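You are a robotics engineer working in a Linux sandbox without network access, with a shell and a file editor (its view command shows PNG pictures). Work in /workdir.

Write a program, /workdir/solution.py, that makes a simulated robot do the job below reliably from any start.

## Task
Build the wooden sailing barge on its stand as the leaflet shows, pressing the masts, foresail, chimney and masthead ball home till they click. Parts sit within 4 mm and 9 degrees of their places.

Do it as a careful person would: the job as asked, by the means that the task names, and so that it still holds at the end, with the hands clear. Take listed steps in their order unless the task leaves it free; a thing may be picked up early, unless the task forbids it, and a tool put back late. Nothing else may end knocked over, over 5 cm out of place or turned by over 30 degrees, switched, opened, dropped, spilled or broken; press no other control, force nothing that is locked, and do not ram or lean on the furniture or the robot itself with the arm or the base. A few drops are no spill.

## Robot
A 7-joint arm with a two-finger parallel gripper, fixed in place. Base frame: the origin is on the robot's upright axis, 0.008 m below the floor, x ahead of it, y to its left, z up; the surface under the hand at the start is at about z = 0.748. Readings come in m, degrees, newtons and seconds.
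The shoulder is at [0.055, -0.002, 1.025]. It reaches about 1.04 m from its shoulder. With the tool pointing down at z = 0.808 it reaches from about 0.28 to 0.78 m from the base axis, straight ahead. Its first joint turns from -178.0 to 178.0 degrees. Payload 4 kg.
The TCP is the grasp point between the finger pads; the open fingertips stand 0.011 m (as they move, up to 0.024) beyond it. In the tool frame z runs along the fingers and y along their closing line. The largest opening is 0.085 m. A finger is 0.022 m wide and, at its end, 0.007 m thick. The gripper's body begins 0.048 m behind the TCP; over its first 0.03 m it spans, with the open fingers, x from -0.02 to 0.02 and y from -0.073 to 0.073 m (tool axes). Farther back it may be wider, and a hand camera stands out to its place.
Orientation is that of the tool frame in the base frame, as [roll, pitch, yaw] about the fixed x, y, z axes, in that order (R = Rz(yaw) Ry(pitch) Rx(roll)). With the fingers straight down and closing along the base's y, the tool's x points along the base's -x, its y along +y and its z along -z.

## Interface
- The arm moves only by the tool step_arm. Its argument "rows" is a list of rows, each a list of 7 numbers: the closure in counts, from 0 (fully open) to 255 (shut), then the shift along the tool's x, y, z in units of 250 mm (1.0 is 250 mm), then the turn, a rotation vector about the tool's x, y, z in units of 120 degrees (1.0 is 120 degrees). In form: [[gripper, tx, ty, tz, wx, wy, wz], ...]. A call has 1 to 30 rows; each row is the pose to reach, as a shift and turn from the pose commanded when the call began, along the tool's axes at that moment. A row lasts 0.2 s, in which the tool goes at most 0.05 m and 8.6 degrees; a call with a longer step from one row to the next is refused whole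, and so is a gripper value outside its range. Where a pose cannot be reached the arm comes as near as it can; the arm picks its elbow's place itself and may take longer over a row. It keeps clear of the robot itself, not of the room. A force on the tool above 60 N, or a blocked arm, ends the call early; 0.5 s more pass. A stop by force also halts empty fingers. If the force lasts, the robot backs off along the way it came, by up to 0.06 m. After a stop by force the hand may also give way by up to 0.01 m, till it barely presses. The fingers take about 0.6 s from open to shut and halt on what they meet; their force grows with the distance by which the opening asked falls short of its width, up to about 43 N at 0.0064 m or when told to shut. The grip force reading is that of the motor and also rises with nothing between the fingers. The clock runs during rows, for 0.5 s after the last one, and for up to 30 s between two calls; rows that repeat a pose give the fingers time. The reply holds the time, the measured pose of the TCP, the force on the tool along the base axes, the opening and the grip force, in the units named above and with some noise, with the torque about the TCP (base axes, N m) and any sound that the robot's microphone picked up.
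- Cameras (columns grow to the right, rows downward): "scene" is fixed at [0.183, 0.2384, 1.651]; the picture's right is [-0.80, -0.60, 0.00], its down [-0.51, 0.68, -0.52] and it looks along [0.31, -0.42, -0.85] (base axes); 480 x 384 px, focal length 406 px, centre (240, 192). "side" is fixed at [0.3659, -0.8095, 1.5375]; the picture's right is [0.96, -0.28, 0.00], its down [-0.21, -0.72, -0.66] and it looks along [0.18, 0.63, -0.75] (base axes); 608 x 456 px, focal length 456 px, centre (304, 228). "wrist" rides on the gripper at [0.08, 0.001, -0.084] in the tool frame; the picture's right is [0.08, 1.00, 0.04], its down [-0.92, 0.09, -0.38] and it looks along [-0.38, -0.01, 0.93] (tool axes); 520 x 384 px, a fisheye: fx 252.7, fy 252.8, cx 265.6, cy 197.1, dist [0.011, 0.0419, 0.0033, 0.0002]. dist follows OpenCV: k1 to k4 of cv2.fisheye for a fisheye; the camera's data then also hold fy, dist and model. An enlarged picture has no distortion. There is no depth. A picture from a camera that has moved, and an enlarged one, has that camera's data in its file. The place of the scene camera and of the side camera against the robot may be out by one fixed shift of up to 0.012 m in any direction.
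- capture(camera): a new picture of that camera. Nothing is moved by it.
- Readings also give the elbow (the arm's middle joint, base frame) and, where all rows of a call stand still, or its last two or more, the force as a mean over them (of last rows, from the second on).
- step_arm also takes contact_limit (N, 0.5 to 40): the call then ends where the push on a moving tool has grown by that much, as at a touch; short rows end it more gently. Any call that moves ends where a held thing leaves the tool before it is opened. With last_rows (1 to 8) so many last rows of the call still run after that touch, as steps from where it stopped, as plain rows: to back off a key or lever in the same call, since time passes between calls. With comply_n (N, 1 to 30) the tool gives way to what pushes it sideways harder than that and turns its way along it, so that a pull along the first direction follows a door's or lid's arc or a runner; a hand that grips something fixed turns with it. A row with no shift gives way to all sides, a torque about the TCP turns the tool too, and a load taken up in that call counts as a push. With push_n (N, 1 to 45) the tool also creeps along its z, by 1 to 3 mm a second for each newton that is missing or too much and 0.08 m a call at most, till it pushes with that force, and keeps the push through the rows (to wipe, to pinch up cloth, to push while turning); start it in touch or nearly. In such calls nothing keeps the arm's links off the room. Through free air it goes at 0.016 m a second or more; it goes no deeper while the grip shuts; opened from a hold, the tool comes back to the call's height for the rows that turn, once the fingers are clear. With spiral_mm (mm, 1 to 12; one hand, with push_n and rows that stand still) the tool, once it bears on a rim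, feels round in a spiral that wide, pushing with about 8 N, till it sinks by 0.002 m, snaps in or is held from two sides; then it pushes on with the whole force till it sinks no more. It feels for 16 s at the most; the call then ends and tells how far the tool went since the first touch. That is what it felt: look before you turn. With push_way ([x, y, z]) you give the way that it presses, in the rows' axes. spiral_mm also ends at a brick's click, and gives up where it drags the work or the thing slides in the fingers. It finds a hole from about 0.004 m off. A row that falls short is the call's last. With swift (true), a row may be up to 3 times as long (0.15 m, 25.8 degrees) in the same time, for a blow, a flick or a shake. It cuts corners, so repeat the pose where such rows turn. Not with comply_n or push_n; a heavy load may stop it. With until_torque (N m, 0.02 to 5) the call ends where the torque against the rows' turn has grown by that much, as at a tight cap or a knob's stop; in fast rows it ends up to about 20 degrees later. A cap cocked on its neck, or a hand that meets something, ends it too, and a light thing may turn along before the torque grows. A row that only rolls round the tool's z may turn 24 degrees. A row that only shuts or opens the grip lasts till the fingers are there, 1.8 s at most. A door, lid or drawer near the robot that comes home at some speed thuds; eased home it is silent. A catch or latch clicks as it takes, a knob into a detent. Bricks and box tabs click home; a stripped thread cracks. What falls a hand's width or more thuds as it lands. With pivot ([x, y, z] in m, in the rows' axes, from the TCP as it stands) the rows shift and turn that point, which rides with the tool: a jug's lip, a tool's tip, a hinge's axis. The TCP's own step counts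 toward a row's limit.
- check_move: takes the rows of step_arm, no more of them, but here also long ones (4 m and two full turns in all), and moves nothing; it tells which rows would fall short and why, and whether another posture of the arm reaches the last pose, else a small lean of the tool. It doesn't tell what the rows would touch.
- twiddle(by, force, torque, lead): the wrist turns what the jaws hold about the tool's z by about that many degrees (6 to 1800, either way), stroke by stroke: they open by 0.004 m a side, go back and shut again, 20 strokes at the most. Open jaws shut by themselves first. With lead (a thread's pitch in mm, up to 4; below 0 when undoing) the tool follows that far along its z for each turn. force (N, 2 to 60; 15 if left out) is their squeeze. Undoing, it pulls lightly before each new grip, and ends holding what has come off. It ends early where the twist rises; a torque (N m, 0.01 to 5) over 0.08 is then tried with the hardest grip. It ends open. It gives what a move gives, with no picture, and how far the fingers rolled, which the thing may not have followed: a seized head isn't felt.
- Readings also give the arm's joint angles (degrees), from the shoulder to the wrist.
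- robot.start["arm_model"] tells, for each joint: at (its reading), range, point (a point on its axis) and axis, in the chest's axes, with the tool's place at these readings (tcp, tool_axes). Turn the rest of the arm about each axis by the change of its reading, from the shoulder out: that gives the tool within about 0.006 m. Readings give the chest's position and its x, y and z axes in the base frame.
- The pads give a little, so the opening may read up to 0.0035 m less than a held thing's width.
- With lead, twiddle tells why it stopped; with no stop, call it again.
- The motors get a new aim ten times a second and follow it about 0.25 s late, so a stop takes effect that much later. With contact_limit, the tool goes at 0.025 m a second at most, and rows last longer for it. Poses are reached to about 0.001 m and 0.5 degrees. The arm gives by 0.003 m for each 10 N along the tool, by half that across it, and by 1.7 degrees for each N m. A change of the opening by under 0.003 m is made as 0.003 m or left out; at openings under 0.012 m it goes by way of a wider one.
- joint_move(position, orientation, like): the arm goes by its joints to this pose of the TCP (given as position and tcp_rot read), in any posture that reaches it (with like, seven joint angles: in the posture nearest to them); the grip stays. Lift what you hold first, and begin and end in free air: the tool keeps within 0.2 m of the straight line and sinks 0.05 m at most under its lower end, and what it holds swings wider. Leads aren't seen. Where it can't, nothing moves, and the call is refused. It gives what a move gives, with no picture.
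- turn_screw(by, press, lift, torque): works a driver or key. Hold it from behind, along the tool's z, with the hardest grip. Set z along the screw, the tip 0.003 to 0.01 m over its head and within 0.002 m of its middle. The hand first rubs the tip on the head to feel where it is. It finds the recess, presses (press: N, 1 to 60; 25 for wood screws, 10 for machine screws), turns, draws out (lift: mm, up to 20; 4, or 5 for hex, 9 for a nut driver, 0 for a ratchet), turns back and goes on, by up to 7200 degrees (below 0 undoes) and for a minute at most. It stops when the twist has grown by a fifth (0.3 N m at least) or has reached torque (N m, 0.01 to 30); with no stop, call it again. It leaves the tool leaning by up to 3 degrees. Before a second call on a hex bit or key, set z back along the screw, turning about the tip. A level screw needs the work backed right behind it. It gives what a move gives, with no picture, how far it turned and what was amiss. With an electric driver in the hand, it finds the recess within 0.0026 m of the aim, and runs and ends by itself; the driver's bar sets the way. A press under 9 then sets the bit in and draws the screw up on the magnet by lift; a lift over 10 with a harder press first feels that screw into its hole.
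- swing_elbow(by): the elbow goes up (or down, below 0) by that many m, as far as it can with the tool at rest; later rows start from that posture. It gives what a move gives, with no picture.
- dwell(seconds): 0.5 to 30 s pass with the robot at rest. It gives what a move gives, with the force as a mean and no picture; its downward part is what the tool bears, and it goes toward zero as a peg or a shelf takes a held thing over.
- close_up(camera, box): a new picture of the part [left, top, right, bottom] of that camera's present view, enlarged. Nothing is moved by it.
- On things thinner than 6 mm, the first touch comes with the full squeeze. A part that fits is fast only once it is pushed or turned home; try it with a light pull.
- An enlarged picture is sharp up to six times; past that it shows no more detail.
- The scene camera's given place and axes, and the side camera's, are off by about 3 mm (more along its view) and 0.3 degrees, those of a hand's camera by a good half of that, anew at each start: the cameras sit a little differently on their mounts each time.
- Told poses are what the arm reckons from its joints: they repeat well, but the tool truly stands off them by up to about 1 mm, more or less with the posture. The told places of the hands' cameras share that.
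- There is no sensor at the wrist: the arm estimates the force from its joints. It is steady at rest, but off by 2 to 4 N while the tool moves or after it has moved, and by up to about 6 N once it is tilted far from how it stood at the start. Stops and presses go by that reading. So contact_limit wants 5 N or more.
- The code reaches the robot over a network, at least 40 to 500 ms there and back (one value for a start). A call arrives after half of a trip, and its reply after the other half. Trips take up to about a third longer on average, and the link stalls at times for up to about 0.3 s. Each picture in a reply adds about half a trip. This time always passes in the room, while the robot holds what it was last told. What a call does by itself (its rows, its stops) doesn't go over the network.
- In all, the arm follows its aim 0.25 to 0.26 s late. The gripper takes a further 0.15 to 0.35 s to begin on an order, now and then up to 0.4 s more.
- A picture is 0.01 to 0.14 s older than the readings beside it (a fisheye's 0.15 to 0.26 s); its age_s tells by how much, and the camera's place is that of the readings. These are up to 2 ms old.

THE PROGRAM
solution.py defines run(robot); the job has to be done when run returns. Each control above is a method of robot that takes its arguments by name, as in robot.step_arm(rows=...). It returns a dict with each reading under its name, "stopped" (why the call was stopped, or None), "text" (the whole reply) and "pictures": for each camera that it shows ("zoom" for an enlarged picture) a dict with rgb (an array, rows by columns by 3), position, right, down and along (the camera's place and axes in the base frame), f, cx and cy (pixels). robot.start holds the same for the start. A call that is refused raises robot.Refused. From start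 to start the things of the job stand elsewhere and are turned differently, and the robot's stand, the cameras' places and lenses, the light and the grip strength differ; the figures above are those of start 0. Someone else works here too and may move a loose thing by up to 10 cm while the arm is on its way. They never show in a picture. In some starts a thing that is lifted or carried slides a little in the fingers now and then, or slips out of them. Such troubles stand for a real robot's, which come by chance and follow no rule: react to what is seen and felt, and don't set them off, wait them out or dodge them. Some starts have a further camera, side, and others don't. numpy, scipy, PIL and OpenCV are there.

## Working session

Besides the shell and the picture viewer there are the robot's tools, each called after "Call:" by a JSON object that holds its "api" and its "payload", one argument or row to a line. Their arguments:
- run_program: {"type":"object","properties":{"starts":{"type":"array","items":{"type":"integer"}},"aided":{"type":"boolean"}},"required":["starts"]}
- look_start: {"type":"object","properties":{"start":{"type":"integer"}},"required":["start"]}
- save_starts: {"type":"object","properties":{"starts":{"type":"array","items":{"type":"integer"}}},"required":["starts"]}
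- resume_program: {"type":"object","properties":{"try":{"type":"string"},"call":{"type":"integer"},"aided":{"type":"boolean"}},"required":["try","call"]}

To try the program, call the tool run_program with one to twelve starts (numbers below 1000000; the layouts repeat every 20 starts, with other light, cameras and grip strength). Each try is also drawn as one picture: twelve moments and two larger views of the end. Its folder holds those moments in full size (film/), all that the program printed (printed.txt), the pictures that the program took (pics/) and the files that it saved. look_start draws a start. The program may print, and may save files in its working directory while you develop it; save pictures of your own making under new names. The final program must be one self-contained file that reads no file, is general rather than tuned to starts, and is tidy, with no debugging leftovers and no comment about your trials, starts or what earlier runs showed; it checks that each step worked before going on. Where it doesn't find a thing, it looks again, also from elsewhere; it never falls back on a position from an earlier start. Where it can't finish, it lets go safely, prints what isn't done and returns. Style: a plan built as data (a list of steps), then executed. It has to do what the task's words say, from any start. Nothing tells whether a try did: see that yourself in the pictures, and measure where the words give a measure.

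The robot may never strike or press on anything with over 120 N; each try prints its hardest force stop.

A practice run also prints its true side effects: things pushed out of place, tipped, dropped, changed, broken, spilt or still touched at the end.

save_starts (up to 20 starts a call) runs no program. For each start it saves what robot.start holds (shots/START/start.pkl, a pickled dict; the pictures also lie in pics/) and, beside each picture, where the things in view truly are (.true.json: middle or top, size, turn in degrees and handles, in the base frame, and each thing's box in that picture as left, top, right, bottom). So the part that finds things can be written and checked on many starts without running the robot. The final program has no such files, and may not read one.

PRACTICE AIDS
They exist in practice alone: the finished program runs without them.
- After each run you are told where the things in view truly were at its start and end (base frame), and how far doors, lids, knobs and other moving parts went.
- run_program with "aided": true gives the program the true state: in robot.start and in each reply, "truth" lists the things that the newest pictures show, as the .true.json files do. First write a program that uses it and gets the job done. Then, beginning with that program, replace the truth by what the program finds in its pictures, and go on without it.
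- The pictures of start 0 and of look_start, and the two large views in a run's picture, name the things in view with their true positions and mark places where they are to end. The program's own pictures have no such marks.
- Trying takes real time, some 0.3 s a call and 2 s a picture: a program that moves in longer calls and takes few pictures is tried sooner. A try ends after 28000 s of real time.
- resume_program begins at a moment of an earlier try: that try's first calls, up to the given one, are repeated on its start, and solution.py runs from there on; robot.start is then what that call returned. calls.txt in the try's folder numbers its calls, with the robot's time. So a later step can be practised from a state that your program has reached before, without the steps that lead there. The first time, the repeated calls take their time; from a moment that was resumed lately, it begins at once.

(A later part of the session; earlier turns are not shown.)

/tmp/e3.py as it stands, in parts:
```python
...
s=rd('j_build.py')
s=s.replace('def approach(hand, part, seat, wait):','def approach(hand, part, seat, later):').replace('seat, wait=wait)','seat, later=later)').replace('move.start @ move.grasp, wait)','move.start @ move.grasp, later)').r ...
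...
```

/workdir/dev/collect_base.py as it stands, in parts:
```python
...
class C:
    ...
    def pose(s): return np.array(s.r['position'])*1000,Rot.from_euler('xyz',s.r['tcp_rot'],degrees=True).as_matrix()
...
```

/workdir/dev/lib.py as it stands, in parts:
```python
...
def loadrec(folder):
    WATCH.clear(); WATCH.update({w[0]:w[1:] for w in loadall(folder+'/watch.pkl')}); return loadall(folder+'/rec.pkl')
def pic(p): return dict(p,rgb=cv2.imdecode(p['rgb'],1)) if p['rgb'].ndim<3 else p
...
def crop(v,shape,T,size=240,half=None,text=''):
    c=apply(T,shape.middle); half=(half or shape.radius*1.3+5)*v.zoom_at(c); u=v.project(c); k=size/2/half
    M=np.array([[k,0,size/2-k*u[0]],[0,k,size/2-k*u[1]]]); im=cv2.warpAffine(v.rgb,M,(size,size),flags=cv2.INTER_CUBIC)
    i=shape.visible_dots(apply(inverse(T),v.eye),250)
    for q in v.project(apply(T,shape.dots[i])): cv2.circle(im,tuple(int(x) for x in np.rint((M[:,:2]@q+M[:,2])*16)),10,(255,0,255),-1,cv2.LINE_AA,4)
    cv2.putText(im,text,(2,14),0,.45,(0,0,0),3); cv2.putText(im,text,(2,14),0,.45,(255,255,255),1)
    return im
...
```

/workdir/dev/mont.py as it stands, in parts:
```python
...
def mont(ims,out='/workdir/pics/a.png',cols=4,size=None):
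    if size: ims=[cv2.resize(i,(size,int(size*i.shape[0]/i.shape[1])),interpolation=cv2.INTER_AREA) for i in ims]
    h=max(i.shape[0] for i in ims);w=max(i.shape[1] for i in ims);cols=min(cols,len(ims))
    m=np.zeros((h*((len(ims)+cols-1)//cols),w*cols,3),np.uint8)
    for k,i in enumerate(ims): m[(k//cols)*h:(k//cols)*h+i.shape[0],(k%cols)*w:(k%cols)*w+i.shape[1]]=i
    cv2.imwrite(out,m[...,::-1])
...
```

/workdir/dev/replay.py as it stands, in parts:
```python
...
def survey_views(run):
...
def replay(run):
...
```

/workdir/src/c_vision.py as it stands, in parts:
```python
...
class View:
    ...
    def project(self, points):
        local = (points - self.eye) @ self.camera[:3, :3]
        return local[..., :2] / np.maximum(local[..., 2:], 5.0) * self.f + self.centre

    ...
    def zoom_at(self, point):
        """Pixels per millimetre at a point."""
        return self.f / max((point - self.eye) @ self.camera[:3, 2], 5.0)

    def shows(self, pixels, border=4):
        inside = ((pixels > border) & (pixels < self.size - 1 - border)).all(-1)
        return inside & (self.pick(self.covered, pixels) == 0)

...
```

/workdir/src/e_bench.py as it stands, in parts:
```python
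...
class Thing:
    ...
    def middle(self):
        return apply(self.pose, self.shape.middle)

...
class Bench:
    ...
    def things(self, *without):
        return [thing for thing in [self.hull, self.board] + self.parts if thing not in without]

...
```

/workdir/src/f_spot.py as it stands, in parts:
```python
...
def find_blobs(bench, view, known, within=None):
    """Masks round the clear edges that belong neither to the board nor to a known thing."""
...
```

View /workdir/runs/042_start130/film.png

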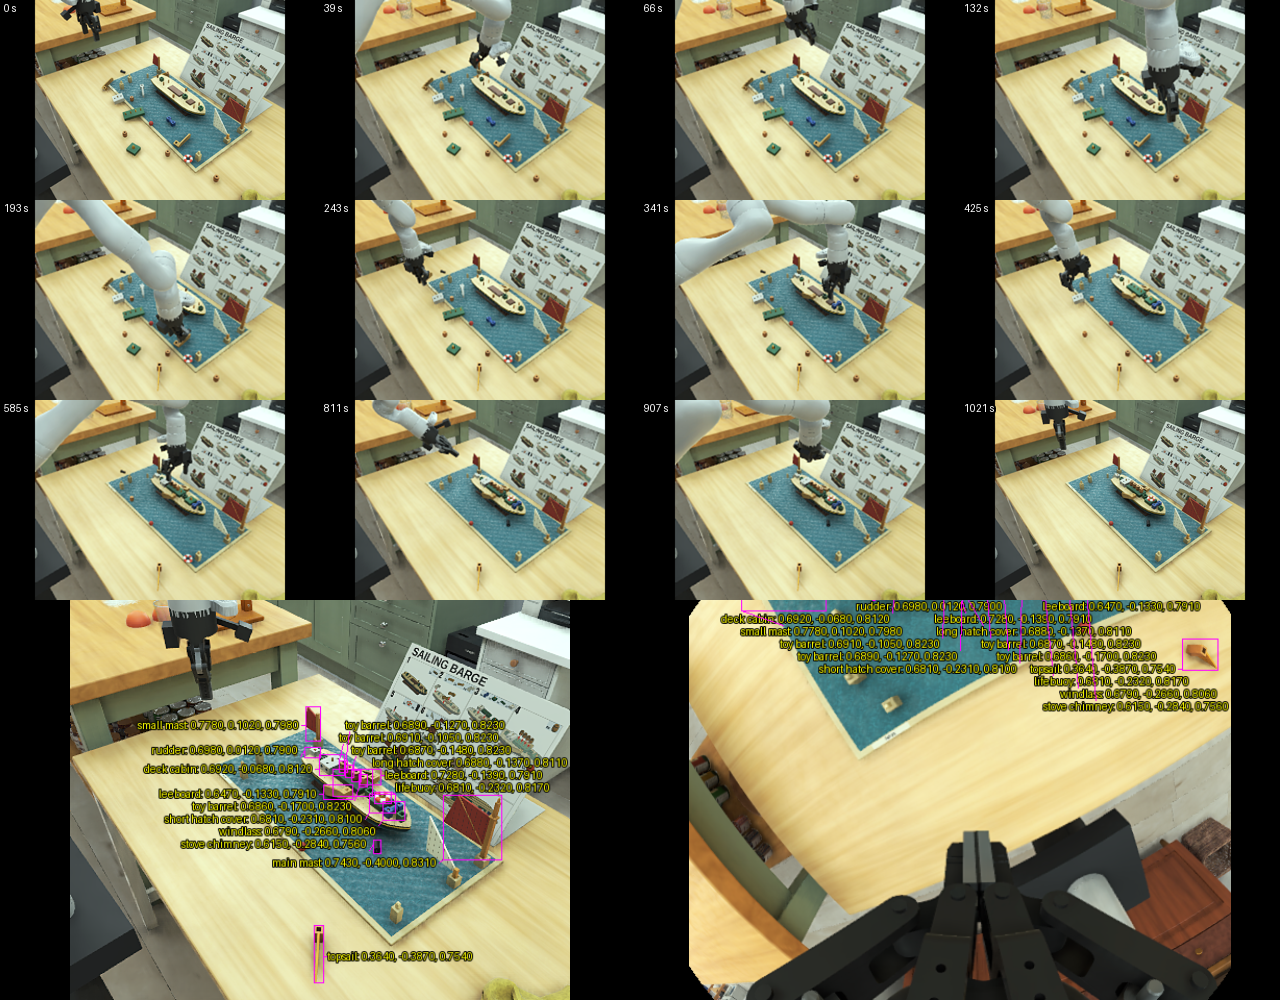

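```bash
cd /workdir && cat > /tmp/t1.py <<'E'
exec(open('/workdir/dev/replay.py').read().split("if __name__")[0])
b,groups=survey_views('043_start131'); P=np.array([637.,98,763]); ims=[]
known=b.things()
for g in groups:
    for v in g:
        if v.shows(v.project(P)[None])[0]:
            bl=find_blobs(b,v,known)
            near=[x for x in bl if np.linalg.norm(x.middle-P)<x.radius+15]
            u=v.project(P); hsv=cv2.cvtColor(np.float32(v.smooth)/255,cv2.COLOR_RGB2HSV)
            print(v.n,'zoom %.1f'%v.zoom_at(P),[(x.middle.round(),round(x.radius)) for x in near],hsv[int(u[1]),int(u[0])],v.smooth[int(u[1]),int(u[0])])
            im=crop(v,b.shapes['chimney'],pose(P-b.shapes['chimney'].middle),300,40,str(v.n)); 
            h=int(40*v.zoom_at(P)); k=150/h; M=np.array([[k,0,150-k*u[0]],[0,k,150-k*u[1]]]); im=cv2.warpAffine(v.rgb,M,(300,300))
            e=cv2.Canny(np.uint8(v.smooth),25,55,L2gradient=True); im2=v.rgb.copy(); im2[e>0]=(255,0,255)
            ims+=[im,cv2.warpAffine(im2,M,(300,300))]
print(len(ims)); mont(ims[:16],'pics/a.png',4)
E
cat dev/mont.py; python3 /tmp/t1.py; grep -n 'chimney' src/b_kit.py
```

```text
import sys,pickle,numpy as np,cv2
def mont(ims,out='/workdir/pics/a.png',cols=4,size=None):
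    if size: ims=[cv2.resize(i,(size,int(size*i.shape[0]/i.shape[1])),interpolation=cv2.INTER_AREA) for i in ims]
    h=max(i.shape[0] for i in ims);w=max(i.shape[1] for i in ims);cols=min(cols,len(ims))
    m=np.zeros((h*((len(ims)+cols-1)//cols),w*cols,3),np.uint8)
    for k,i in enumerate(ims): m[(k//cols)*h:(k//cols)*h+i.shape[0],(k%cols)*w:(k%cols)*w+i.shape[1]]=i
    cv2.imwrite(out,m[...,::-1])
if __name__=='__main__':
    D=pickle.load(open(f'/workdir/runs/{sys.argv[1]}/data.pkl','rb'))
    ims=[]
    for tag in sys.argv[4:]:
      for k,d in enumerate(D):
        if d['tag']==tag or str(k)==tag:
            im=np.array(d['rgb']); cv2.putText(im,str(k),(5,30),0,1,(255,0,255),2); ims.append(im)
    mont(ims,cols=int(sys.argv[2]),size=int(sys.argv[3]))
28 zoom 1.7 [] [166.43   0.07   0.21] [49.41 53.16 52.31]
34 zoom 1.7 [] [187.95   0.14   0.26] [57.98 66.22 67.48]
36 zoom 2.1 [(array([533., 109., 764.]), 114)] [173.83   0.13   0.23] [51.88 59.78 58.97]
40 zoom 1.6 [(array([556.,  -8., 764.]), 166)] [173.14   0.1    0.22] [50.38 56.03 55.39]
71 zoom 2.3 [] [173.81   0.13   0.2 ] [45.39 52.1  51.41]
10
99:    "chimney": Design(
143:    Step("chimney", "deck cabin", (0, 0, 20.42), True),
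```

View /workdir/pics/a.png

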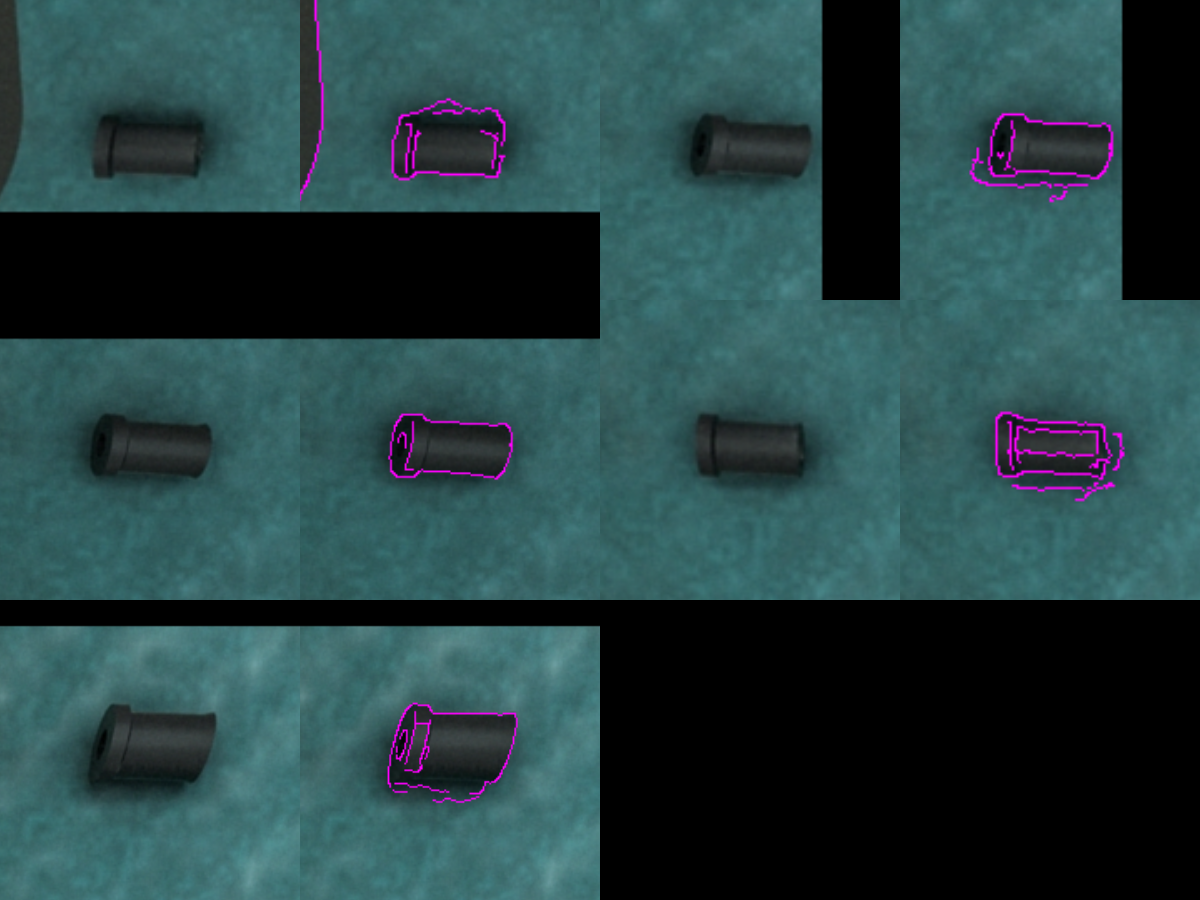

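```bash
cd /workdir && cat src/c_vision.py; sed -n 95,104p src/b_kit.py
```

```text
# ---------------------------------------------------------------- pictures and edge fitting

Match = namedtuple("Match", "index normal offset strength rising miss")


def camera_pose(picture):
    axes = np.array([picture["right"], picture["down"], picture["along"]], float).T
    return pose(np.array(picture["position"]) * 1000, Rotation.from_matrix(axes).as_matrix())


class View:
    """An undistorted picture, with the camera's pose and the tool's pose when it was taken."""

    def __init__(self, picture, tool, mount=np.eye(4)):
        self.told, self.tool = camera_pose(picture), tool
        self.remount(mount)
        self.f = picture["f"]
        self.centre = np.array([picture["cx"], picture["cy"]]) - 0.5
        self.rgb = np.asarray(picture["rgb"])
        self.size = np.array(self.rgb.shape[1::-1])
        self.smooth = cv2.GaussianBlur(self.rgb.astype(np.float32), (0, 0), 1.0)
        self.covered = np.zeros(self.rgb.shape[:2], np.uint8)

    def remount(self, mount):
        """Corrects the camera's told pose by a small motion in the tool's frame."""
        self.camera = self.tool @ mount @ inverse(self.tool) @ self.told
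        self.eye = self.camera[:3, 3]

    def project(self, points):
        local = (points - self.eye) @ self.camera[:3, :3]
        return local[..., :2] / np.maximum(local[..., 2:], 5.0) * self.f + self.centre

    def rays(self, pixels):
        flat = (np.asarray(pixels, float) - self.centre) / self.f
        return unit(np.concatenate([flat, np.ones_like(flat[..., :1])], -1) @ self.camera[:3, :3].T)

    def on_level(self, pixels, z):
        rays = self.rays(pixels)
        return self.eye + rays * (z - self.eye[2]) / np.minimum(rays[..., 2:], -0.02)

    def zoom_at(self, point):
        """Pixels per millimetre at a point."""
        return self.f / max((point - self.eye) @ self.camera[:3, 2], 5.0)

    def shows(self, pixels, border=4):
        inside = ((pixels > border) & (pixels < self.size - 1 - border)).all(-1)
        return inside & (self.pick(self.covered, pixels) == 0)

    def pick(self, image, pixels):
        at = np.clip(np.rint(pixels).astype(int), 0, self.size - 1)
        return image[at[..., 1], at[..., 0]]

    def paint(self, mask, solids, grow=0):
        for corners in solids:
            outline = cv2.convexHull(np.rint(self.project(corners)).astype(np.int32))
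            cv2.fillConvexPoly(mask, outline, 1)
            if grow:
                cv2.polylines(mask, [outline], True, 1, 2 * int(grow) + 1)
        return mask


def in_sight(points, view, blockers):
    """Which points lie in the picture, and behind none of the blockers (pairs of shape and pose)."""
    keep = view.shows(view.project(points))
    sight = unit(points - view.eye)
    for other, at in blockers:
        offset = apply(at, other.middle) - view.eye
        test = keep & (offset @ offset - (sight @ offset) ** 2 < other.radius ** 2)
        if test.any():
            keep[test] = ~other.hides(apply(inverse(at), points[test]), apply(inverse(at), view.eye))
    return keep


def match_edges(shape, T, view, reach, most=400, blockers=()):
    """Looks across each visible model edge, up to reach mm, for the likeliest edge in the picture."""
    index = shape.visible_dots(apply(inverse(T), view.eye), most)
    points = apply(T, shape.dots[index])
    keep = in_sight(points, view, blockers)
    index, points = index[keep], points[keep]
    if len(index) < 5:
        return None
    pixels = view.project(points)
    along = unit(view.project(points + 0.1 * shape.tangents[index] @ T[:3, :3].T) - pixels)
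    normal = along[:, ::-1] * (1, -1)
    span = int(np.clip(reach * view.zoom_at(points.mean(0)), 3, 40))
    steps = np.arange(-span - 2, span + 3)
    grid = (pixels[:, None, None] + steps[:, None] * normal[:, None, None]
            + np.array([-2, 0, 2])[:, None, None] * along[:, None, None]).astype(np.float32)
    strips = cv2.remap(view.smooth, grid.reshape(len(index), -1, 2), None, cv2.INTER_LINEAR,
                       borderMode=cv2.BORDER_REPLICATE).reshape(len(index), 3, -1, 3)
    profile = strips.mean(1)
    change = (profile[:, 2:] - profile[:, :-2]) / 2
    across = np.linalg.norm(change, axis=2)
    aslant = np.linalg.norm(strips[:, 2, 2:-2] - strips[:, 0, 2:-2], axis=2) / 4
    middle = across[:, 1:-1]
    peak = (middle >= across[:, :-2]) & (middle >= across[:, 2:]) & (aslant < 0.45 * middle + 0.3)
    merit = np.where(peak, middle / (middle + 6.0), 0) * np.exp(-0.8 * (steps[2:-2] / span) ** 2)
    rows, best = np.arange(len(index)), merit.argmax(1)
    before, top, after = (across[rows, best + k] for k in range(3))
    miss = best - span + np.clip((before - after) / (2 * (before - 2 * top + after) - 1e-6), -0.5, 0.5)
    strength = np.where(peak[rows, best] & view.shows(pixels + miss[:, None] * normal), top, 0)
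    return Match(index, normal, (pixels * normal).sum(1) + miss, strength,
                 np.sign(change[rows, best].sum(1)), miss)


def edge_errors(shape, T, view, match):
    """The matched dots, their distances from their picture edges, and how those grow as the dots move."""
    points = apply(T, shape.dots[match.index])
    local = (points - view.eye) @ view.camera[:3, :3]
    flat = local[:, :2] / local[:, 2:]
    error = ((flat * view.f + view.centre) * match.normal).sum(1) - match.offset
    slope = np.c_[match.normal, -(flat * match.normal).sum(1)] * view.f / local[:, 2:]
    return points, error, slope @ view.camera[:3, :3].T


def edge_weights(match, error, tolerance):
    return match.strength ** 2 / (match.strength ** 2 + 6.0) / (1 + (error / tolerance) ** 2) ** 2


def trust(shift, tilt, axes=np.eye(3)):
    """How firmly a pose is known beforehand: spreads in mm and degrees along and about the given axes."""
    weight = np.zeros((6, 6))
    weight[:3, :3] = axes / np.square(np.broadcast_to(shift, 3)) @ axes.T
    weight[3:, 3:] = axes / np.square(np.radians(np.broadcast_to(tilt, 3))) @ axes.T
    return weight


def fit_pose(shape, T, views, prior, reaches=(3.0, 1.5, 0.8), anchor=None, pivot=None, most=300, blockers=()):
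    """Moves a shape till its edges lie on those of the pictures; the prior ties it to the anchor pose."""
    anchor = T if anchor is None else anchor
    pivot = shape.middle if pivot is None else pivot
    for reach in reaches:
        matches = [(view, match_edges(shape, T, view, reach, most, blockers)) for view in views]
        for narrowing in (1.0, 0.6, 0.35):
            centre = apply(T, pivot)
            away = np.r_[centre - apply(anchor, pivot), cv2.Rodrigues(T[:3, :3] @ anchor[:3, :3].T)[0].ravel()]
            matrix, pull = prior.copy(), prior @ away
            for view, match in matches:
                if match is not None:
                    points, error, slope = edge_errors(shape, T, view, match)
                    tolerance = max(1.2, reach * narrowing * view.zoom_at(centre))
                    weight = edge_weights(match, error, tolerance) * min(1, 60 / len(error)) / tolerance
                    rows = np.c_[slope, np.cross(points - centre, slope)]
                    matrix += rows.T * weight @ rows
                    pull += rows.T @ (weight * error)
            step = -np.linalg.solve(matrix, pull)
            T = shifted(turned_about(T, centre, cv2.Rodrigues(step[3:])[0]), step[:3])
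    return T


def edge_support(shape, T, views, blockers=()):
    """The share of a shape's visible edges that the pictures bear out."""
    found = []
    for view in views:
        match = match_edges(shape, T, view, 0.6, 300, blockers)
        if match is not None:
            tolerance = max(1.3, 0.45 * view.zoom_at(apply(T, shape.middle)))
            found.append(match.strength ** 2 / (match.strength ** 2 + 3.0) * np.exp(-(match.miss / tolerance) ** 4))
    return float(np.concatenate(found).mean()) if found else 0.0


class EdgeChart:
    """For each of twelve directions, how near every pixel is to a picture edge that runs that way."""

    def __init__(self, view, spread):
        self.view = view
        across, down = (cv2.Sobel(view.smooth, cv2.CV_32F, *order) for order in ((1, 0), (0, 1)))
        edges = cv2.Canny(np.int16(across), np.int16(down), 18, 40, L2gradient=True) > 0
        heading = np.arctan2(2 * (across * down).sum(2), (across ** 2 - down ** 2).sum(2)) / (2 * np.pi) * 12
        self.nearness = np.array([
            np.exp(-(cv2.distanceTransform(np.uint8(~(edges & (abs((heading - k + 6) % 12 - 6) < 1.3))),
                                           cv2.DIST_L2, 3).clip(0, 5 * spread) / spread) ** 2) for k in range(12)])
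        self.nearness[:, view.covered > 0] = 0.3
        self.nearness = np.uint8(self.nearness * 255)

    def scores(self, shape, T, shifts, most):
        """How near a shape's edges come to the picture's, for each of some shifts."""
        view = self.view
        index = shape.visible_dots(apply(inverse(T), view.eye), most)
        points = apply(T, shape.dots[index])
        pixels = view.project(points)
        along = view.project(points + 0.1 * shape.tangents[index] @ T[:3, :3].T) - pixels
        heading = np.rint(np.arctan2(along[:, 0], -along[:, 1]) / np.pi * 12).astype(int) % 12
        middle = apply(T, shape.middle)
        cells, offsets = (np.rint(p).astype(int) @ (1, view.size[0])
                          for p in (pixels, view.project(middle + shifts) - view.project(middle)))
        nearness = self.nearness.take((cells + heading * view.size.prod())[:, None] + offsets, mode="clip")
        return nearness.sum(0) / 255 / max(len(index), 1)


def foremost(trials, count=None):
    """The best of some pairs of score and pose, in falling order."""
    return sorted(trials, key=lambda trial: -trial[0])[:count]


def best_shift(charts, shape, T, shifts, most=90):
    """The score and pose of the shift that brings a shape's edges nearest to those of some pictures."""
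    scores = np.mean([chart.scores(shape, T, shifts, most) for chart in charts], 0)
    return scores.max(), shifted(T, shifts[scores.argmax()])


    "lifebuoy": Design(
        [Piece(np.array([at_height(circle(24.44 + 10.6 * np.cos(a), sides=24), 5.3 + 5.3 * np.sin(a))
                         for a in np.linspace(0, 2 * np.pi, 17)]), "striped", "ring")],
        ROUND, 12.8, [Grip(Y, (-2, 2, -17.5, 17.5, 2, 8.6))]),
    "chimney": Design(
        [prism("black", circle(13.47), 0, 22.16), prism("black", circle(16.35), 22.16, 26.04),
         mouth(circle(8.1), 0), mouth(circle(6.54), 26.04)],
        ROUND, 10.8, [Grip(Y, (-2, 2, -8.17, 8.17, 14, 26)), Grip(Z, (-7, 7, -6, 6, 0, 26.04), 0.5)]),
    "foresail": Design(
        [prism("wood", square(7.67), 0, 44),
```

```bash
cd /workdir && ls -la runs/*/rec.pkl | awk '{printf "%s(%d) ", $9, $5/1e6}' | sed 's/runs\///g; s/\/rec.pkl//g'; echo; grep -v '^  #' runs/042_start123/log.txt | awk '/STEP chimney/{f=1} f' | grep -v '^watch' | head -120 | cut -c1-200
```

```text
011_start3(39) 028_start105(0) 029_start105(2) 030_start105(1) 031_start105(1) 032_start105(0) 033_start105(1) 034_start105(1) 036_start105(14) 041_start105(17) 043_start131(19) 
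STEP chimney
recognise chimney 1 score 0.81 moved [-0.22 -0.51  0.03] axis 0.4 up [ 0.96 -0.26  0.06] other 0.00 vs truth 
recognise chimney 2 score 0.81 moved [ 0.08  0.01 -0.  ] axis 0.3 up [ 0.96 -0.26  0.05] other 0.00 vs truth 
take chimney cost 4.71 width 16.20 opening 28.20 polar [  24.  515.  781.    9.   -8. -133.] put [  8. 658. 855. -69. -29. -68.] axis [0. 1. 0.] tip [-4.  0. 26.]
hold chimney [0.87, 0.11] [131, 88] 0.69 slid [-0.74  0.09  0.9 ] turned [ 0.05 -1.51  0.1 ] vs truth 
host deck cabin [0.86 0.31 0.11] [ 0.25  0.08 -0.  ] boat [ 0.05  0.31 -0.  ]
amiss? barrel 1 0.52/0.89/0.5 0.51/0.87/0.8
amiss? port leeboard 1 0.55/0.90/0.4 0.61/0.90/0.6
amiss? windlass 1 0.32/0.66/0.6 0.32/0.66/1.5
refind board 0.64 [ 0.39 -1.42  0.  ] 0.07
refind hull 0.77 [ 0.28 -0.29 -0.  ] 0.09
amiss? barrel 1 0.61/0.92/0.6 0.64/0.92/1.2
amiss? barrel 1 0.63/0.93/0.5 0.74/0.94/1.7
amiss? barrel 1 0.70/0.94/0.2 0.74/0.96/1.2
amiss? barrel 1 0.63/0.92/0.3 0.68/0.92/1.4
amiss? lifebuoy 1 0.65/0.95/0.5 0.66/0.96/0.6
amiss? rudder 1 0.60/0.99/0.4 0.59/0.99/0.6
amiss? deck cabin 1 0.72/0.98/0.6 0.72/0.98/0.8
amiss? port leeboard 1 0.68/0.97/0.7 0.66/0.97/0.7
amiss? starboard leeboard 1 0.64/0.95/0.8 0.65/0.94/1.0
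amiss? windlass 1 0.74/0.88/0.8 0.76/0.89/1.1
host deck cabin [0.86 0.36 0.1 ] [0.19 0.02 0.  ] boat [ 0.32  0.21 -0.  ]
amiss? barrel 1 0.54/0.88/0.5 0.49/0.87/0.7
amiss? port leeboard 1 0.55/0.89/0.3 0.56/0.91/0.5
amiss? windlass 1 0.31/0.65/0.7 0.31/0.66/1.4
hold chimney [0.87, 0.0] [131, 0] 0.87 slid [-0.03  0.03 -0.05] turned [0.07 0.25 0.23] vs truth 
line_up [ 0.49 -0.59 12.56] 0.58
host deck cabin [0.79 0.37 0.21] [-0.08  0.07  0.  ] boat [ 0.25  0.14 -0.  ]
hold chimney [0.85, 0.0] [132, 0] 0.85 slid [-0.02  0.   -0.05] turned [ 0.    0.2  -0.02] vs truth 
line_up [ 0.59 -0.67  0.81] 0.18
insert chimney off [ 0.31 -0.32  0.51]
TROUBLE chimney it slipped out of the fingers
search missing ['chimney']
search boat -110.00 chimney 0.82 [-83.27  10.02  33.05] [ 0.01 -0.02  1.  ]
recognise chimney 1 score 0.84 moved [ 0.02 -0.4   0.2 ] axis 0.9 up [-0.01 -0.02  1.  ] other 0.00 vs truth 
recognise chimney 2 score 0.74 moved [-0.22  0.24  0.48] axis 0.6 up [-0.01 -0.01  1.  ] other 0.00 vs truth 
take chimney cost 0.25 width 16.20 opening 28.20 polar [  6. 674. 861.   7.  -3.  65.] put [  7. 664. 860.  -6.  -5. -51.] axis [0. 1. 0.] tip [-1.  0. 14.]
lifts boat? 0.20 0.17 0.20 0.19
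hold chimney [0.87, 0.74] [116, 19] 0.86 slid [0.15 0.15 0.01] turned [-0.41  0.97 -0.05] vs truth 
host deck cabin [0.19 0.11 0.02] [0.57 1.16 0.  ] boat [-0.92  0.73 -0.01]
refind board 0.63 [ 0.32 -1.15  0.  ] 0.07
refind hull 0.84 [ 3.14  5.17 -0.01] 2.87
amiss? barrel 1 0.55/0.90/1.1 0.55/0.90/1.3
amiss? barrel 1 0.64/0.95/0.2 0.75/0.93/1.5
amiss? barrel 1 0.65/0.95/0.5 0.74/0.96/1.9
amiss? barrel 1 0.55/0.92/0.9 0.66/0.92/2.0
amiss? lifebuoy 1 0.66/0.94/0.2 0.65/0.98/0.4
amiss? rudder 1 0.59/0.99/0.4 0.56/0.99/0.8
amiss? deck cabin 1 0.20/0.93/0.3 0.21/0.93/0.8
amiss? deck cabin 2 0.06/0.90/0.2 0.17/0.91/2.6
GONE deck cabin
amiss? port leeboard 1 0.68/0.95/0.4 0.70/0.94/0.5
amiss? starboard leeboard 1 0.67/0.96/0.9 0.66/0.96/1.0
amiss? windlass 1 0.67/0.89/0.2 0.66/0.89/0.2
TROUBLE chimney an earlier part has left its seat
STEP deck cabin
search deck cabi 0.75 [ -71. -134.  -34.] 0 ; missing []
recognise deck cabin 1 score 0.95 moved [ 0.15 -0.36  0.01] axis 0.1 up [ 0. -0.  1.] other 0.54 vs truth 
recognise deck cabin 2 score 0.94 moved [-0.13  0.04  0.14] axis 0.0 up [ 0. -0.  1.] other 0.00 vs truth 
take deck cabin cost 0.39 width 49.25 opening 61.25 polar [  7. 529. 785. -13.  -7. -64.] put [  6. 674. 834.  15.  -2.  82.] axis [0. 1. 0.] tip [ 1.  0. 11.]
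hold deck cabin [0.78, 0.73] [152, 47] 0.81 slid [-0.22  0.07  0.05] turned [0.31 0.11 0.39] vs truth 
host hull [0.96 0.43 0.61] [-0.35 -0.71 -0.  ] boat [ 4.14  4.98 -0.01]
hold deck cabin [0.71, 0.71] [153, 132] 0.75 slid [-0.15  0.12 -0.17] turned [0.11 0.07 0.2 ] vs truth 
line_up [-0.16  0.91 12.77] 0.43
host hull [0.98 0.6  0.51] [ 0.2  -0.02 -0.  ] boat [ 4.16  5.17 -0.01]
hold deck cabin [0.75, 0.67] [154, 135] 0.75 slid [-0.13  0.16 -0.17] turned [0.15 0.12 0.18] vs truth 
line_up [-0.32  0.19 -0.14] 0.31
insert deck cabin off [ 0.03 -0.26  0.5 ]
host hull [0.98 0.68 0.72] [ 0.04 -0.02 -0.  ] boat [ 4.18  5.21 -0.01]
inspect deck cabin 1 0.78 [ 0.04 -0.09  0.46] [ 0.26 -0.12  0.25]
STEP chimney
recognise chimney 1 score 0.05 moved [-23.62 -23.33   0.05] axis 1.1 up [-0.   -0.02  1.  ] other 0.00 vs truth 
TROUBLE chimney it is no longer where it was
search missing ['chimney']
search boat -110.00 chimney 0.80 [-87.75  -0.15  33.54] [ 0.01 -0.    1.  ]
host deck cabin [0.85 0.29 0.3 ] [ 0.15 -0.28  0.  ] boat [ 4.47  5.36 -0.01]
inspect chimney 1 0.88 [-0.1  -0.17 -0.17] [-0.7   0.41 -0.54]
point 0.33 [  6. 675. 875.   0.  -0.  22.] [ 0.  0. 28.] shift [0. 0. 0.]
host deck cabin [0.92 0.85 0.31] [0.91 0.58 0.  ] boat [ 3.9   6.29 -0.01]
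inspect chimney 1 0.84 [-0.13  0.14 -0.16] [ 0.53  0.47 -0.54]
regrip chimney 0.07 [  6. 674. 859.   5.  -6.  37.] tip [-1.  0. 12.]
host deck cabin [0.83 0.39 0.57] [-0.06 -0.41  0.  ] boat [ 4.31  6.22 -0.01]
inspect chimney 1 0.85 [-0.23  0.23 -0.05] [ 0.62  0.66 -0.32]
point 0.35 [  6. 676. 875.   0.  -0.  22.] [ 0.  0. 28.] shift [0. 0. 0.]
host deck cabin [0.88 0.33 0.34] [0.17 0.06 0.  ] boat [ 4.25  6.39 -0.01]
inspect chimney 1 0.86 [-0.13  0.16 -0.16] [ 0.65  0.55 -0.41]
regrip chimney 0.07 [  6. 674. 859.   5.  -6.  37.] tip [-1.  0. 12.]
host deck cabin [0.88 0.34 0.35] [0.01 0.11 0.  ] boat [ 4.14  6.41 -0.01]
inspect chimney 1 0.85 [-0.21  0.23 -0.07] [0.67 0.61 0.4 ]
point 0.35 [  6. 676. 875.   0.  -0.  82.] [ 0.  0. 28.] shift [0. 0. 0.]
host deck cabin [0.89 0.49 0.3 ] [ 0.15  0.23 -0.  ] boat [ 3.92  6.56 -0.01]
inspect chimney 1 0.87 [-0.22 -0.03 -0.1 ] [-0.02  0.8   0.22]
TROUBLE chimney it does not click home
host deck cabin [0.88 0.3  0.47] [ 0.21 -0.25  0.  ] boat [ 4.17  6.77 -0.01]
inspect chimney 1 0.83 [ 0.09  0.02 -0.21] [-0.26  0.03 -0.6 ]
point 0.36 [  6. 676. 875.   0.  -0.  22.] [ 0.  0. 28.] shift [0. 0. 0.]
host deck cabin [0.87 0.32 0.39] [-0.89  0.34  0.  ] boat [ 3.81  5.88 -0.01]
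inspect chimney 1 0.86 [-0.15  0.19 -0.11] [ 0.62  0.46 -0.15]
regrip chimney 0.07 [  6. 674. 859.   5.  -6.  37.] tip [-1.  0. 12.]
host deck cabin [0.89 0.29 0.46] [ 0.58 -0.08  0.  ] boat [ 3.89  6.46 -0.01]
inspect chimney 1 0.84 [-0.24  0.21 -0.07] [0.62 0.66 0.18]
point 0.35 [  6. 676. 875.   0.  -0.  22.] [ 0.  0. 28.] shift [0. 0. 0.]
host deck cabin [0.87 0.26 0.22] [0.35 0.01 0.  ] boat [ 3.89  6.82 -0.01]
inspect chimney 1 0.87 [-0.12  0.13 -0.19] [ 0.59  0.52 -0.45]
regrip chimney 0.07 [  6. 675. 859.   5.  -6.  37.] tip [-1.  0. 12.]
host deck cabin [0.82 0.33 0.53] [-0.29 -0.5   0.  ] boat [ 4.39  6.52 -0.01]
inspect chimney 1 0.83 [-0.23  0.24 -0.03] [ 0.63  0.66 -0.11]
point 0.35 [  6. 676. 875.   0.  -0.  22.] [ 0.  0. 28.] shift [0. 0. 0.]
host deck cabin [0.88 0.48 0.23] [0.37 0.36 0.  ] boat [ 4.03  6.89 -0.01]
inspect chimney 1 0.86 [-0.13  0.16 -0.14] [ 0.64  0.49 -0.  ]
TROUBLE chimney it does not click home
refind board 0.64 [ 0.04  1.12 -0.  ] 0.08
refind hull 0.83 [-0.3   0.64 -0.01] 0.52
search masthead  0.83 [ 125. -341.  -47.] 13 ; topsail 0.81 [-280. -316.  -44.] 4 ; missing []
host deck cabin [0.87 0.26 0.8 ] [ 0.41 -0.9   0.  ] boat [ 4.67  7.95 -0.02]
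inspect chimney 1 0.87 [-0.11 -0.17 -0.13] [-0.7   0.47 -0.78]
point 0.37 [  6. 677. 875.   0.  -0. -38.] [ 0.  0. 28.] shift [0. 0. 0.]
host deck cabin [0.86 0.33 0.33] [-0.45  0.15  0.  ] boat [ 4.52  7.5  -0.02]
inspect chimney 1 0.86 [ 0.07  0.19 -0.17] [ 0.68 -0.42 -0.19]
regrip chimney 0.07 [  6. 674. 859.   5.  -6.  37.] tip [-1.  0. 12.]
```

```bash
cd /workdir && L=runs/042_start123/log.txt; grep -n 'heard' $L | cut -c1-250 | sed 's/j \[[^]]*\]//' | head -20; n=$(grep -n 'TROUBLE chimney it slipped' $L | head -1 | cut -d: -f1); sed -n "$((n-10)),$((n+3))p" $L | cut -c1-420;  cat src/d_arm.py
```

```text
583:  #403 step_arm 18  t 707.40 [581.6 -19.7 876.3] F [-1.5, 1.4, -0.6] op 0.0  heard: thud stopped in row 7: the held thing left the tool; the commanded pose is now the measured one
840:  #553 step_arm 15 {'push_n': 25} t 944.00 [711.2  98.7 837.9] F [-6.8, 4.6, 18.3] op 0.0  mean force: [-5.4, 4.88, 14.45] heard: snap
2330:  #1792 step_arm 8 {'push_n': 4} t 3794.00 [734.6  69.  848. ] F [2.2, 1.8, 5.0] op 14.7  mean force: [2.18, 2.12, 5.81] heard: pop stops so far: 25
2331:  #1793 step_arm 3  t 3796.00 [734.6  69.  848. ] F [-1.2, 0.7, 0.5] op 27.6  mean force: [-1.02, 0.74, 0.62] heard: snap stops so far: 25
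2414:  #1841 step_arm 15 {'push_n': 25} t 3872.60 [ 748.9 -168.1  867.4] F [-7.7, -3.0, 24.6] op 0.0  mean force: [-7.88, -3.1, 24.63] heard: snap stops so far: 25
2523:  #1907 step_arm 15 {'push_n': 20} t 3971.40 [725.9 -58.7 958.2] F [-5.2, 2.7, 19.0] op 7.6  mean force: [-5.68, 2.63, 18.89] heard: snap stops so far: 25
2598:  #1944 step_arm 15 {'push_n': 25} t 4025.40 [721.2 108.1 917.5] F [-3.9, -1.1, 24.9] op 7.6  mean force: [-3.79, -1.09, 24.84] heard: snap stops so far: 25
2798:  #2060 step_arm 5 {'push_n': 11} t 4198.60 [729.2 -57.8 993.1] F [-4.0, 1.2, 9.6] op 18.4  mean force: [-4.29, 1.42, 7.69] heard: snap stops so far: 25
  #548 close_up scene
watch [0.25 0.24 0.  ]
hold chimney [0.85, 0.0] [132, 0] 0.85 slid [-0.02  0.   -0.05] turned [ 0.    0.2  -0.02] vs truth 
line_up [ 0.59 -0.67  0.81] 0.18
  #549 step_arm 9 {'contact_limit': 6} t 931.80 [711.   95.4 855.4] F [-2.2, 1.4, 4.1] op 16.1 j [46, 72, 22, 67, 59, 71, -132] mean force: [-2.13, 1.44, 3.64]
insert chimney off [ 0.31 -0.32  0.51]
  #550 step_arm 5 {'push_n': 11} t 933.40 [711.   95.6 855.1] F [-4.5, 1.6, 11.0] op 16.1 j [46, 73, 22, 66, 59, 71, -132] mean force: [-4.0, 1.63, 9.27]
  #551 step_arm 15 {'push_n': 15} t 936.90 [711.3  95.3 854.7] F [-5.5, 2.2, 14.7] op 16.1 j [46, 73, 22, 66, 60, 71, -133] mean force: [-5.54, 2.23, 14.79]
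  #552 step_arm 15 {'push_n': 20} t 940.50 [711.5  95.4 854.4] F [-6.6, 1.8, 20.3] op 16.1 j [46, 74, 23, 66, 60, 72, -133] mean force: [-6.5, 1.75, 20.13]
  #553 step_arm 15 {'push_n': 25} t 944.00 [711.2  98.7 837.9] F [-6.8, 4.6, 18.3] op 0.0 j [46, 76, 23, 65, 59, 71, -134] mean force: [-5.4, 4.88, 14.45] heard: snap
TROUBLE chimney it slipped out of the fingers
  #554 step_arm 22  t 945.20 [712.5  94.7 919.7] F [-1.5, -0.1, -2.1] op 0.0 j [46, 66, 23, 69, 59, 71, -127] stopped in row 3: the held thing left the tool; the commanded pose is now the measured one
  #555 step_arm 6  t 946.90 [712.1  95.1 999.7] F [-0.2, 1.2, -1.9] op 0.0 j [47, 58, 24, 68, 59, 74, -120] mean force: [-0.7, 1.56, -1.75]
  #556 step_arm 13  t 950.10 [ 456.5   57.6 1044.2] F [-1.0, 1.1, -2.1] op 0.0 j [69, 34, 24, 115, 60, 79, -143] mean force: [-1.32, 1.06, -2.29]
# ---------------------------------------------------------------- the arm and the hand

UPPER_ARM, FOREARM, WRIST_TO_TCP = 420.8, 314.3, 309.5
FULL_OPENING = 85.2
SLACK, COCKING_COST = 8.0, 4.0
DOWNWARD = turn(X, 180)


class Trouble(Exception):
    """A step did not work out as intended."""


class Cramped(Trouble):
    """No grasp has room."""


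class Lost(Trouble):
    """A step cannot be done however often it is tried."""


def ramp(value, start, end):
    """Nothing up to start, rising to one at end, and infinite beyond."""
    share = (value - start) / (end - start)
    return np.where(share > 1, np.inf, np.maximum(share, 0) ** 2)


def fingertip(opening):
    """How far the fingertips stand beyond the TCP."""
    return np.sqrt(57.5 ** 2 - (opening / 2 - 5.7) ** 2) - 32.8


def finger_boxes(opening):
    half, tip = opening / 2, fingertip(opening)
    boxes = np.array([(-11, 11, half, half + 7.5, tip - 38, tip), (-8, 8, half, half + 14, tip - 45, tip - 4),
                      (-20, 20, min(half + 2, 8), half + 32, -60, tip - 38)]).reshape(-1, 3, 2)
    return np.concatenate([boxes, np.sort(boxes * [[1], [-1], [1]])])


def box_corners(boxes):
    return np.stack([boxes[:, range(3), ends] for ends in itertools.product((0, 1), repeat=3)], 1)


class Arm:
    """Moves the tool, and knows which poses suit the arm and how much room the hand takes."""

    def __init__(self, robot):
        self.robot = robot
        self.clicked, self.cocked = False, False
        self.note(robot.start)
        self.aim, self.rests = self.tool, 1
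        self.closure = 0.0
        self.shoulder = (np.array(robot.start["chest position"]) + robot.start["arm_model"]["point"][0] * (X + Y)) * 1000
        x, y, z = apply(inverse(self.tool), np.array(robot.start["pictures"]["wrist"]["position"]) * 1000)
        self.body = np.array([(-22, 22, -75, 75, -95, -46), (-41, 41, -48, 48, -145, -62), (-52, 52, -52, 52, -350, -138),
                              (35, 96, -50, 50, -176, -128), (-63, -35, -18, 18, -125, -75),
                              (35, x + 26, y - 21, y + 21, -128, z + 13)]).reshape(-1, 3, 2)

    def note(self, reply):
        self.tool = pose(np.array(reply["position"]) * 1000,
                         Rotation.from_euler("xyz", reply["tcp_rot"], degrees=True).as_matrix())
        self.opening, self.force = reply["opening"] * 1000, np.array(reply["force"])
        self.joints, self.elbow = np.array(reply["joint angles"]), np.array(reply["elbow"]) * 1000
        self.stopped, heard = bool(reply.get("stopped")), str(reply.get("heard"))
        self.clicked = "snap" in heard or "click" in heard or (self.clicked and "pop" not in heard)

    def boxes(self, opening):
        return np.concatenate([finger_boxes(opening), self.body])

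    def joints_for(self, tools, cocked):
        """The joint angles for one or more tool poses, with the elbow up and the wrist drooping or cocked back."""
        def twist(a, b, axis):
            return np.arctan2((np.cross(a, b) * axis).sum(-1), (a * b).sum(-1))

        ahead = tools[..., :3, 2]
        x, y, z = np.moveaxis(tools[..., :3, 3] - WRIST_TO_TCP * ahead - self.shoulder, -1, 0)
        bearing, out = np.arctan2(y, x), np.hypot(x, y)
        bend = np.arccos(np.clip((out ** 2 + z ** 2 - UPPER_ARM ** 2 - FOREARM ** 2) / (2 * UPPER_ARM * FOREARM), -1, 1))
        stoop = np.arctan2(out, z) - np.arctan2(FOREARM * np.sin(bend), UPPER_ARM + FOREARM * np.cos(bend))
        outward = np.stack([np.cos(bearing), np.sin(bearing), 0 * x], -1)
        forearm = np.sin(stoop + bend)[..., None] * outward + np.cos(stoop + bend)[..., None] * Z
        hinge = unit(np.cross(forearm, ahead)) * (-1 if cocked else 1)
        return np.degrees(np.stack([bearing, stoop, 0 * x, bend, twist(np.cross(Z, outward), hinge, -forearm),
                                    twist(forearm, ahead, hinge), twist(hinge, -tools[..., :3, 1], -ahead)], -1))

    def strain(self, tools, slack=0.0, cocked=False):
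        """Zero for easy poses, growing towards the arm's limits, and infinite beyond; slack widens the limits."""
        _, stoop, _, bend, *wrist = np.moveaxis(self.joints_for(tools, cocked), -1, 0)
        swivel, flex, roll = np.abs(wrist)
        ranges = [(bend, 50, 20), (bend, 118, 133 + 3 * cocked), (stoop + bend, 170, 190 + 8 * cocked), (swivel, 90, 135),
                  (flex, 32, 14), (flex, 96, 110), (roll, 115, 155)]
        return 1.5 * sum(ramp(value, easy, limit + slack * np.sign(limit - easy)) for value, easy, limit in ranges)

    def polar(self, tool):
        """Bearing, radius and height of a pose, the tool's lean and its spin, all as seen from the shoulder."""
        x, y, _ = tool[:3, 3] - self.shoulder
        bearing = np.degrees(np.arctan2(y, x))
        rotation = turn(Z, -bearing) @ tool[:3, :3]
        lean = turn_onto(-Z, rotation[:, 2])
        front = lean.T @ rotation[:, 0]
        spin = np.degrees(np.arctan2(front[1], front[0]))
        spin += 360 * np.round((self.joints_for(tool, self.cocked)[6] - spin) / 360)
        return np.r_[bearing, np.hypot(x, y), tool[2, 3], turn_vector(lean)[:2], spin]

    def from_polar(self, values):
        bearing, radius, height, roll, pitch, spin = np.atleast_2d(values).T
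        swing = Rotation.from_rotvec(bearing[:, None] * Z, degrees=True)
        lean = Rotation.from_rotvec(np.c_[roll, pitch, 0 * roll], degrees=True)
        return pose(swing.apply(np.c_[radius, 0 * radius, height]) + self.shoulder * (X + Y),
                    (swing * lean * Rotation.from_rotvec(spin[:, None] * Z, degrees=True)).as_matrix() @ DOWNWARD)

    def follow(self, poses, **options):
        """Takes the tool through the poses, one a row, and lets it settle; tells whether it got to the last."""
        poses = list(poses) + [poses[-1]] * 2
        for rows in np.array_split(poses, (len(poses) - 1) // 30 + 1):
            steps = inverse(self.aim) @ rows
            reply = self.robot.step_arm(rows=[np.r_[self.closure, T[:3, 3] / 250, turn_vector(T[:3, :3]) / 120].tolist()
                                              for T in steps], **options)
            self.note(reply)
            self.aim = self.aim @ steps[-1]
            shift, swing = apart(self.aim, self.tool)
            if reply["stopped"] or shift > 6 or swing > 3 or "push_n" in options:
                self.aim, self.rests = self.tool, 0
                return False
            self.rests += 1
            self.aim = between(self.aim, self.tool, max(1 / self.rests, 0.25 if shift < 1.3 else 1))
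        return True

    def move(self, goal, stride=25.0, **options):
        shift, swing = apart(self.aim, goal)
        count = int(max(shift / stride, swing / 7.5)) + 1
        return self.follow([between(self.aim, goal, (k + 1) / count) for k in range(count)], **options)

    def touch_down(self, goal, near):
        """Goes gently towards a pose, a little more firmly after each touch; tells whether it came that near."""
        for limit in (6, 9, 12):
            self.move(goal, 3.0, contact_limit=limit)
            if apart(self.tool, goal)[0] < near:
                return True
        return False

    def press(self, forces, floor, foot=None, **options):
        """Pushes straight down with one force after another, till it clicks, sinks to a floor or tips; eases off.

        Under load the arm bends aside, which jams a peg: so the tool is steered back and stirred a little,
        or rocked about the peg's foot where that is given.
        """
        way, origin, unloaded, steered = (-Z @ self.aim[:3, :3]).tolist(), self.tool[:3, 3], self.force, np.zeros(3)
        if foot is None:
            sways = [pose(shift) for shift in at_height(circle(2.0, sides=10), 0)]
        else:
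            roll = min(2.0, 180 / (self.tool - foot)[2, 3])
            sways = [foot @ turned_about(inverse(foot), 8 * Z, turn(X, roll * np.sin(phase)) @ turn(Z, 4 * np.sin(2 * phase)))
                     for phase in np.arange(20) * np.pi / 10]
        for count, force in enumerate(forces):
            tipping = np.linalg.norm(steered) > 11 or (foot is None and np.linalg.norm((self.force - unloaded)[:2]) > 7)
            if self.clicked or self.tool[2, 3] < floor or tipping or (count and self.stopped):
                break
            back = (origin - self.tool[:3, 3]).clip(-3, 3) * (X + Y)
            rows = np.array([pose(), pose(), *(sways if count else []), pose()]) @ shifted(self.aim, back)
            self.follow(rows, push_n=force, push_way=way, **options)
            origin, steered = origin if count else self.tool[:3, 3], steered + back
        self.follow([shifted(self.aim, -share * steered) for share in (0.3, 0.5, 0.6, 0.6, 0.6, 0.6)], push_n=4, push_way=way)
        aside = (self.force - unloaded) * (X + Y)
        if np.linalg.norm(aside) > 4:
            self.follow([shifted(self.aim, 0.5 * aside)], push_n=4, push_way=way)

    def raise_elbow(self):
        if abs(self.joints[2]) > 30:
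            self.note(self.robot.swing_elbow(by=0.3))
            self.aim, self.rests = self.tool, 1

    def jump(self, goal, cocked=False):
        """Goes by the joints, ending with the elbow up."""
        self.note(self.robot.joint_move(position=(goal[:3, 3] / 1000).tolist(), like=self.joints_for(goal, cocked).tolist(),
                                        orientation=Rotation.from_matrix(goal[:3, :3]).as_euler("xyz", degrees=True).tolist()))
        self.aim, self.rests, self.cocked = self.tool, 1, cocked

    def set_fingers(self, opening):
        closure = float(np.clip((FULL_OPENING - opening) / FULL_OPENING * 255, 0, 255))
        if closure != self.closure:
            self.closure = closure
            self.follow([self.aim])
```

```bash
cd /workdir && cat > /tmp/t2.py <<'E'
import re,glob,collections
for d in sorted(glob.glob('runs/042_*')):
    L=[l for l in open(d+'/log.txt').read().split('\n') if not l.startswith('  #') and not l.startswith('watch')]
    step=None; out=[]; ctx=''
    for i,l in enumerate(L):
        if l.startswith('STEP'): step=l[5:]
        if not l.startswith('amiss?') and not l.startswith('GONE'): ctx=l.split()[0] if l else ''
        m=re.match(r'amiss\? (\D+) (\d) (.*)',l)
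        if m:
            fits=[list(map(float,x.split('/'))) for x in m[3].split()]
            a=max((e*min(1,.3+c) if s<=5 else 0) for e,c,s in fits)
            if a<0.47: out.append('%s:%s:%s(%s) %.2f'%(step[:6],ctx[:4],m[1][:6],m[2],a))
    print(d[-3:],'; '.join(out)[:700])
E
python3 /tmp/t2.py; grep -h 'lifts boat' runs/042_*/log.txt | head -30
```

```text
122 chimne:host:windla(1) 0.45; small :host:lifebu(1) 0.03; small :host:lifebu(1) 0.03
123 chimne:host:windla(1) 0.31; chimne:host:windla(1) 0.30; chimne:refi:deck c(1) 0.21; chimne:refi:deck c(2) 0.17; masthe:host:windla(1) 0.36; masthe:refi:barrel(1) 0.42; masthe:refi:barrel(1) 0.46; masthe:refi:barrel(1) 0.41; masthe:host:windla(1) 0.37; masthe:refi:barrel(1) 0.42; masthe:refi:barrel(1) 0.45; masthe:refi:barrel(1) 0.39
124 chimne:host:windla(1) 0.41; chimne:host:starbo(1) 0.36; chimne:refi:starbo(1) 0.26; chimne:refi:starbo(2) 0.26; chimne:host:windla(1) 0.46; masthe:host:windla(1) 0.42
125 chimne:host:lifebu(1) 0.45; chimne:host:windla(1) 0.45; masthe:host:windla(1) 0.45
126 chimne:host:rudder(1) 0.28; chimne:host:rudder(1) 0.20; masthe:host:windla(1) 0.31; masthe:host:windla(1) 0.30
127 chimne:host:windla(1) 0.34; chimne:host:barrel(1) 0.45; chimne:host:windla(1) 0.30
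128 chimne:host:windla(1) 0.27; chimne:host:windla(1) 0.25; masthe:host:windla(1) 0.34; masthe:host:topsai(1) 0.43; masthe:host:windla(1) 0.29
129 chimne:host:windla(1) 0.33; chimne:host:windla(1) 0.32; masthe:host:rudder(1) 0.36; masthe:host:rudder(1) 0.34; masthe:refi:barrel(1) 0.46
130 chimne:host:windla(1) 0.32
131 
133 chimne:host:lifebu(1) 0.43; chimne:host:windla(1) 0.32; chimne:host:lifebu(1) 0.43; chimne:host:windla(1) 0.32; masthe:host:rudder(1) 0.44; masthe:host:windla(1) 0.37; masthe:host:windla(1) 0.47
134 chimne:host:windla(1) 0.46; masthe:host:windla(1) 0.42; masthe:host:barrel(1) 0.42
lifts boat? 0.83 0.37 0.33 0.26
lifts boat? 0.20 0.17 0.20 0.19
lifts boat? 0.60 0.23 0.27 0.14
lifts boat? 0.82 0.43 0.27 0.21
lifts boat? 0.63 0.26 0.24 0.17
lifts boat? 0.72 0.38 0.33 0.17
lifts boat? 0.79 0.28 0.25 0.22
lifts boat? 0.53 0.41 0.22 0.22
lifts boat? 0.73 0.33 0.26 0.24
lifts boat? 0.82 0.39 0.29 0.28
lifts boat? 0.67 0.45 0.32 0.31
```

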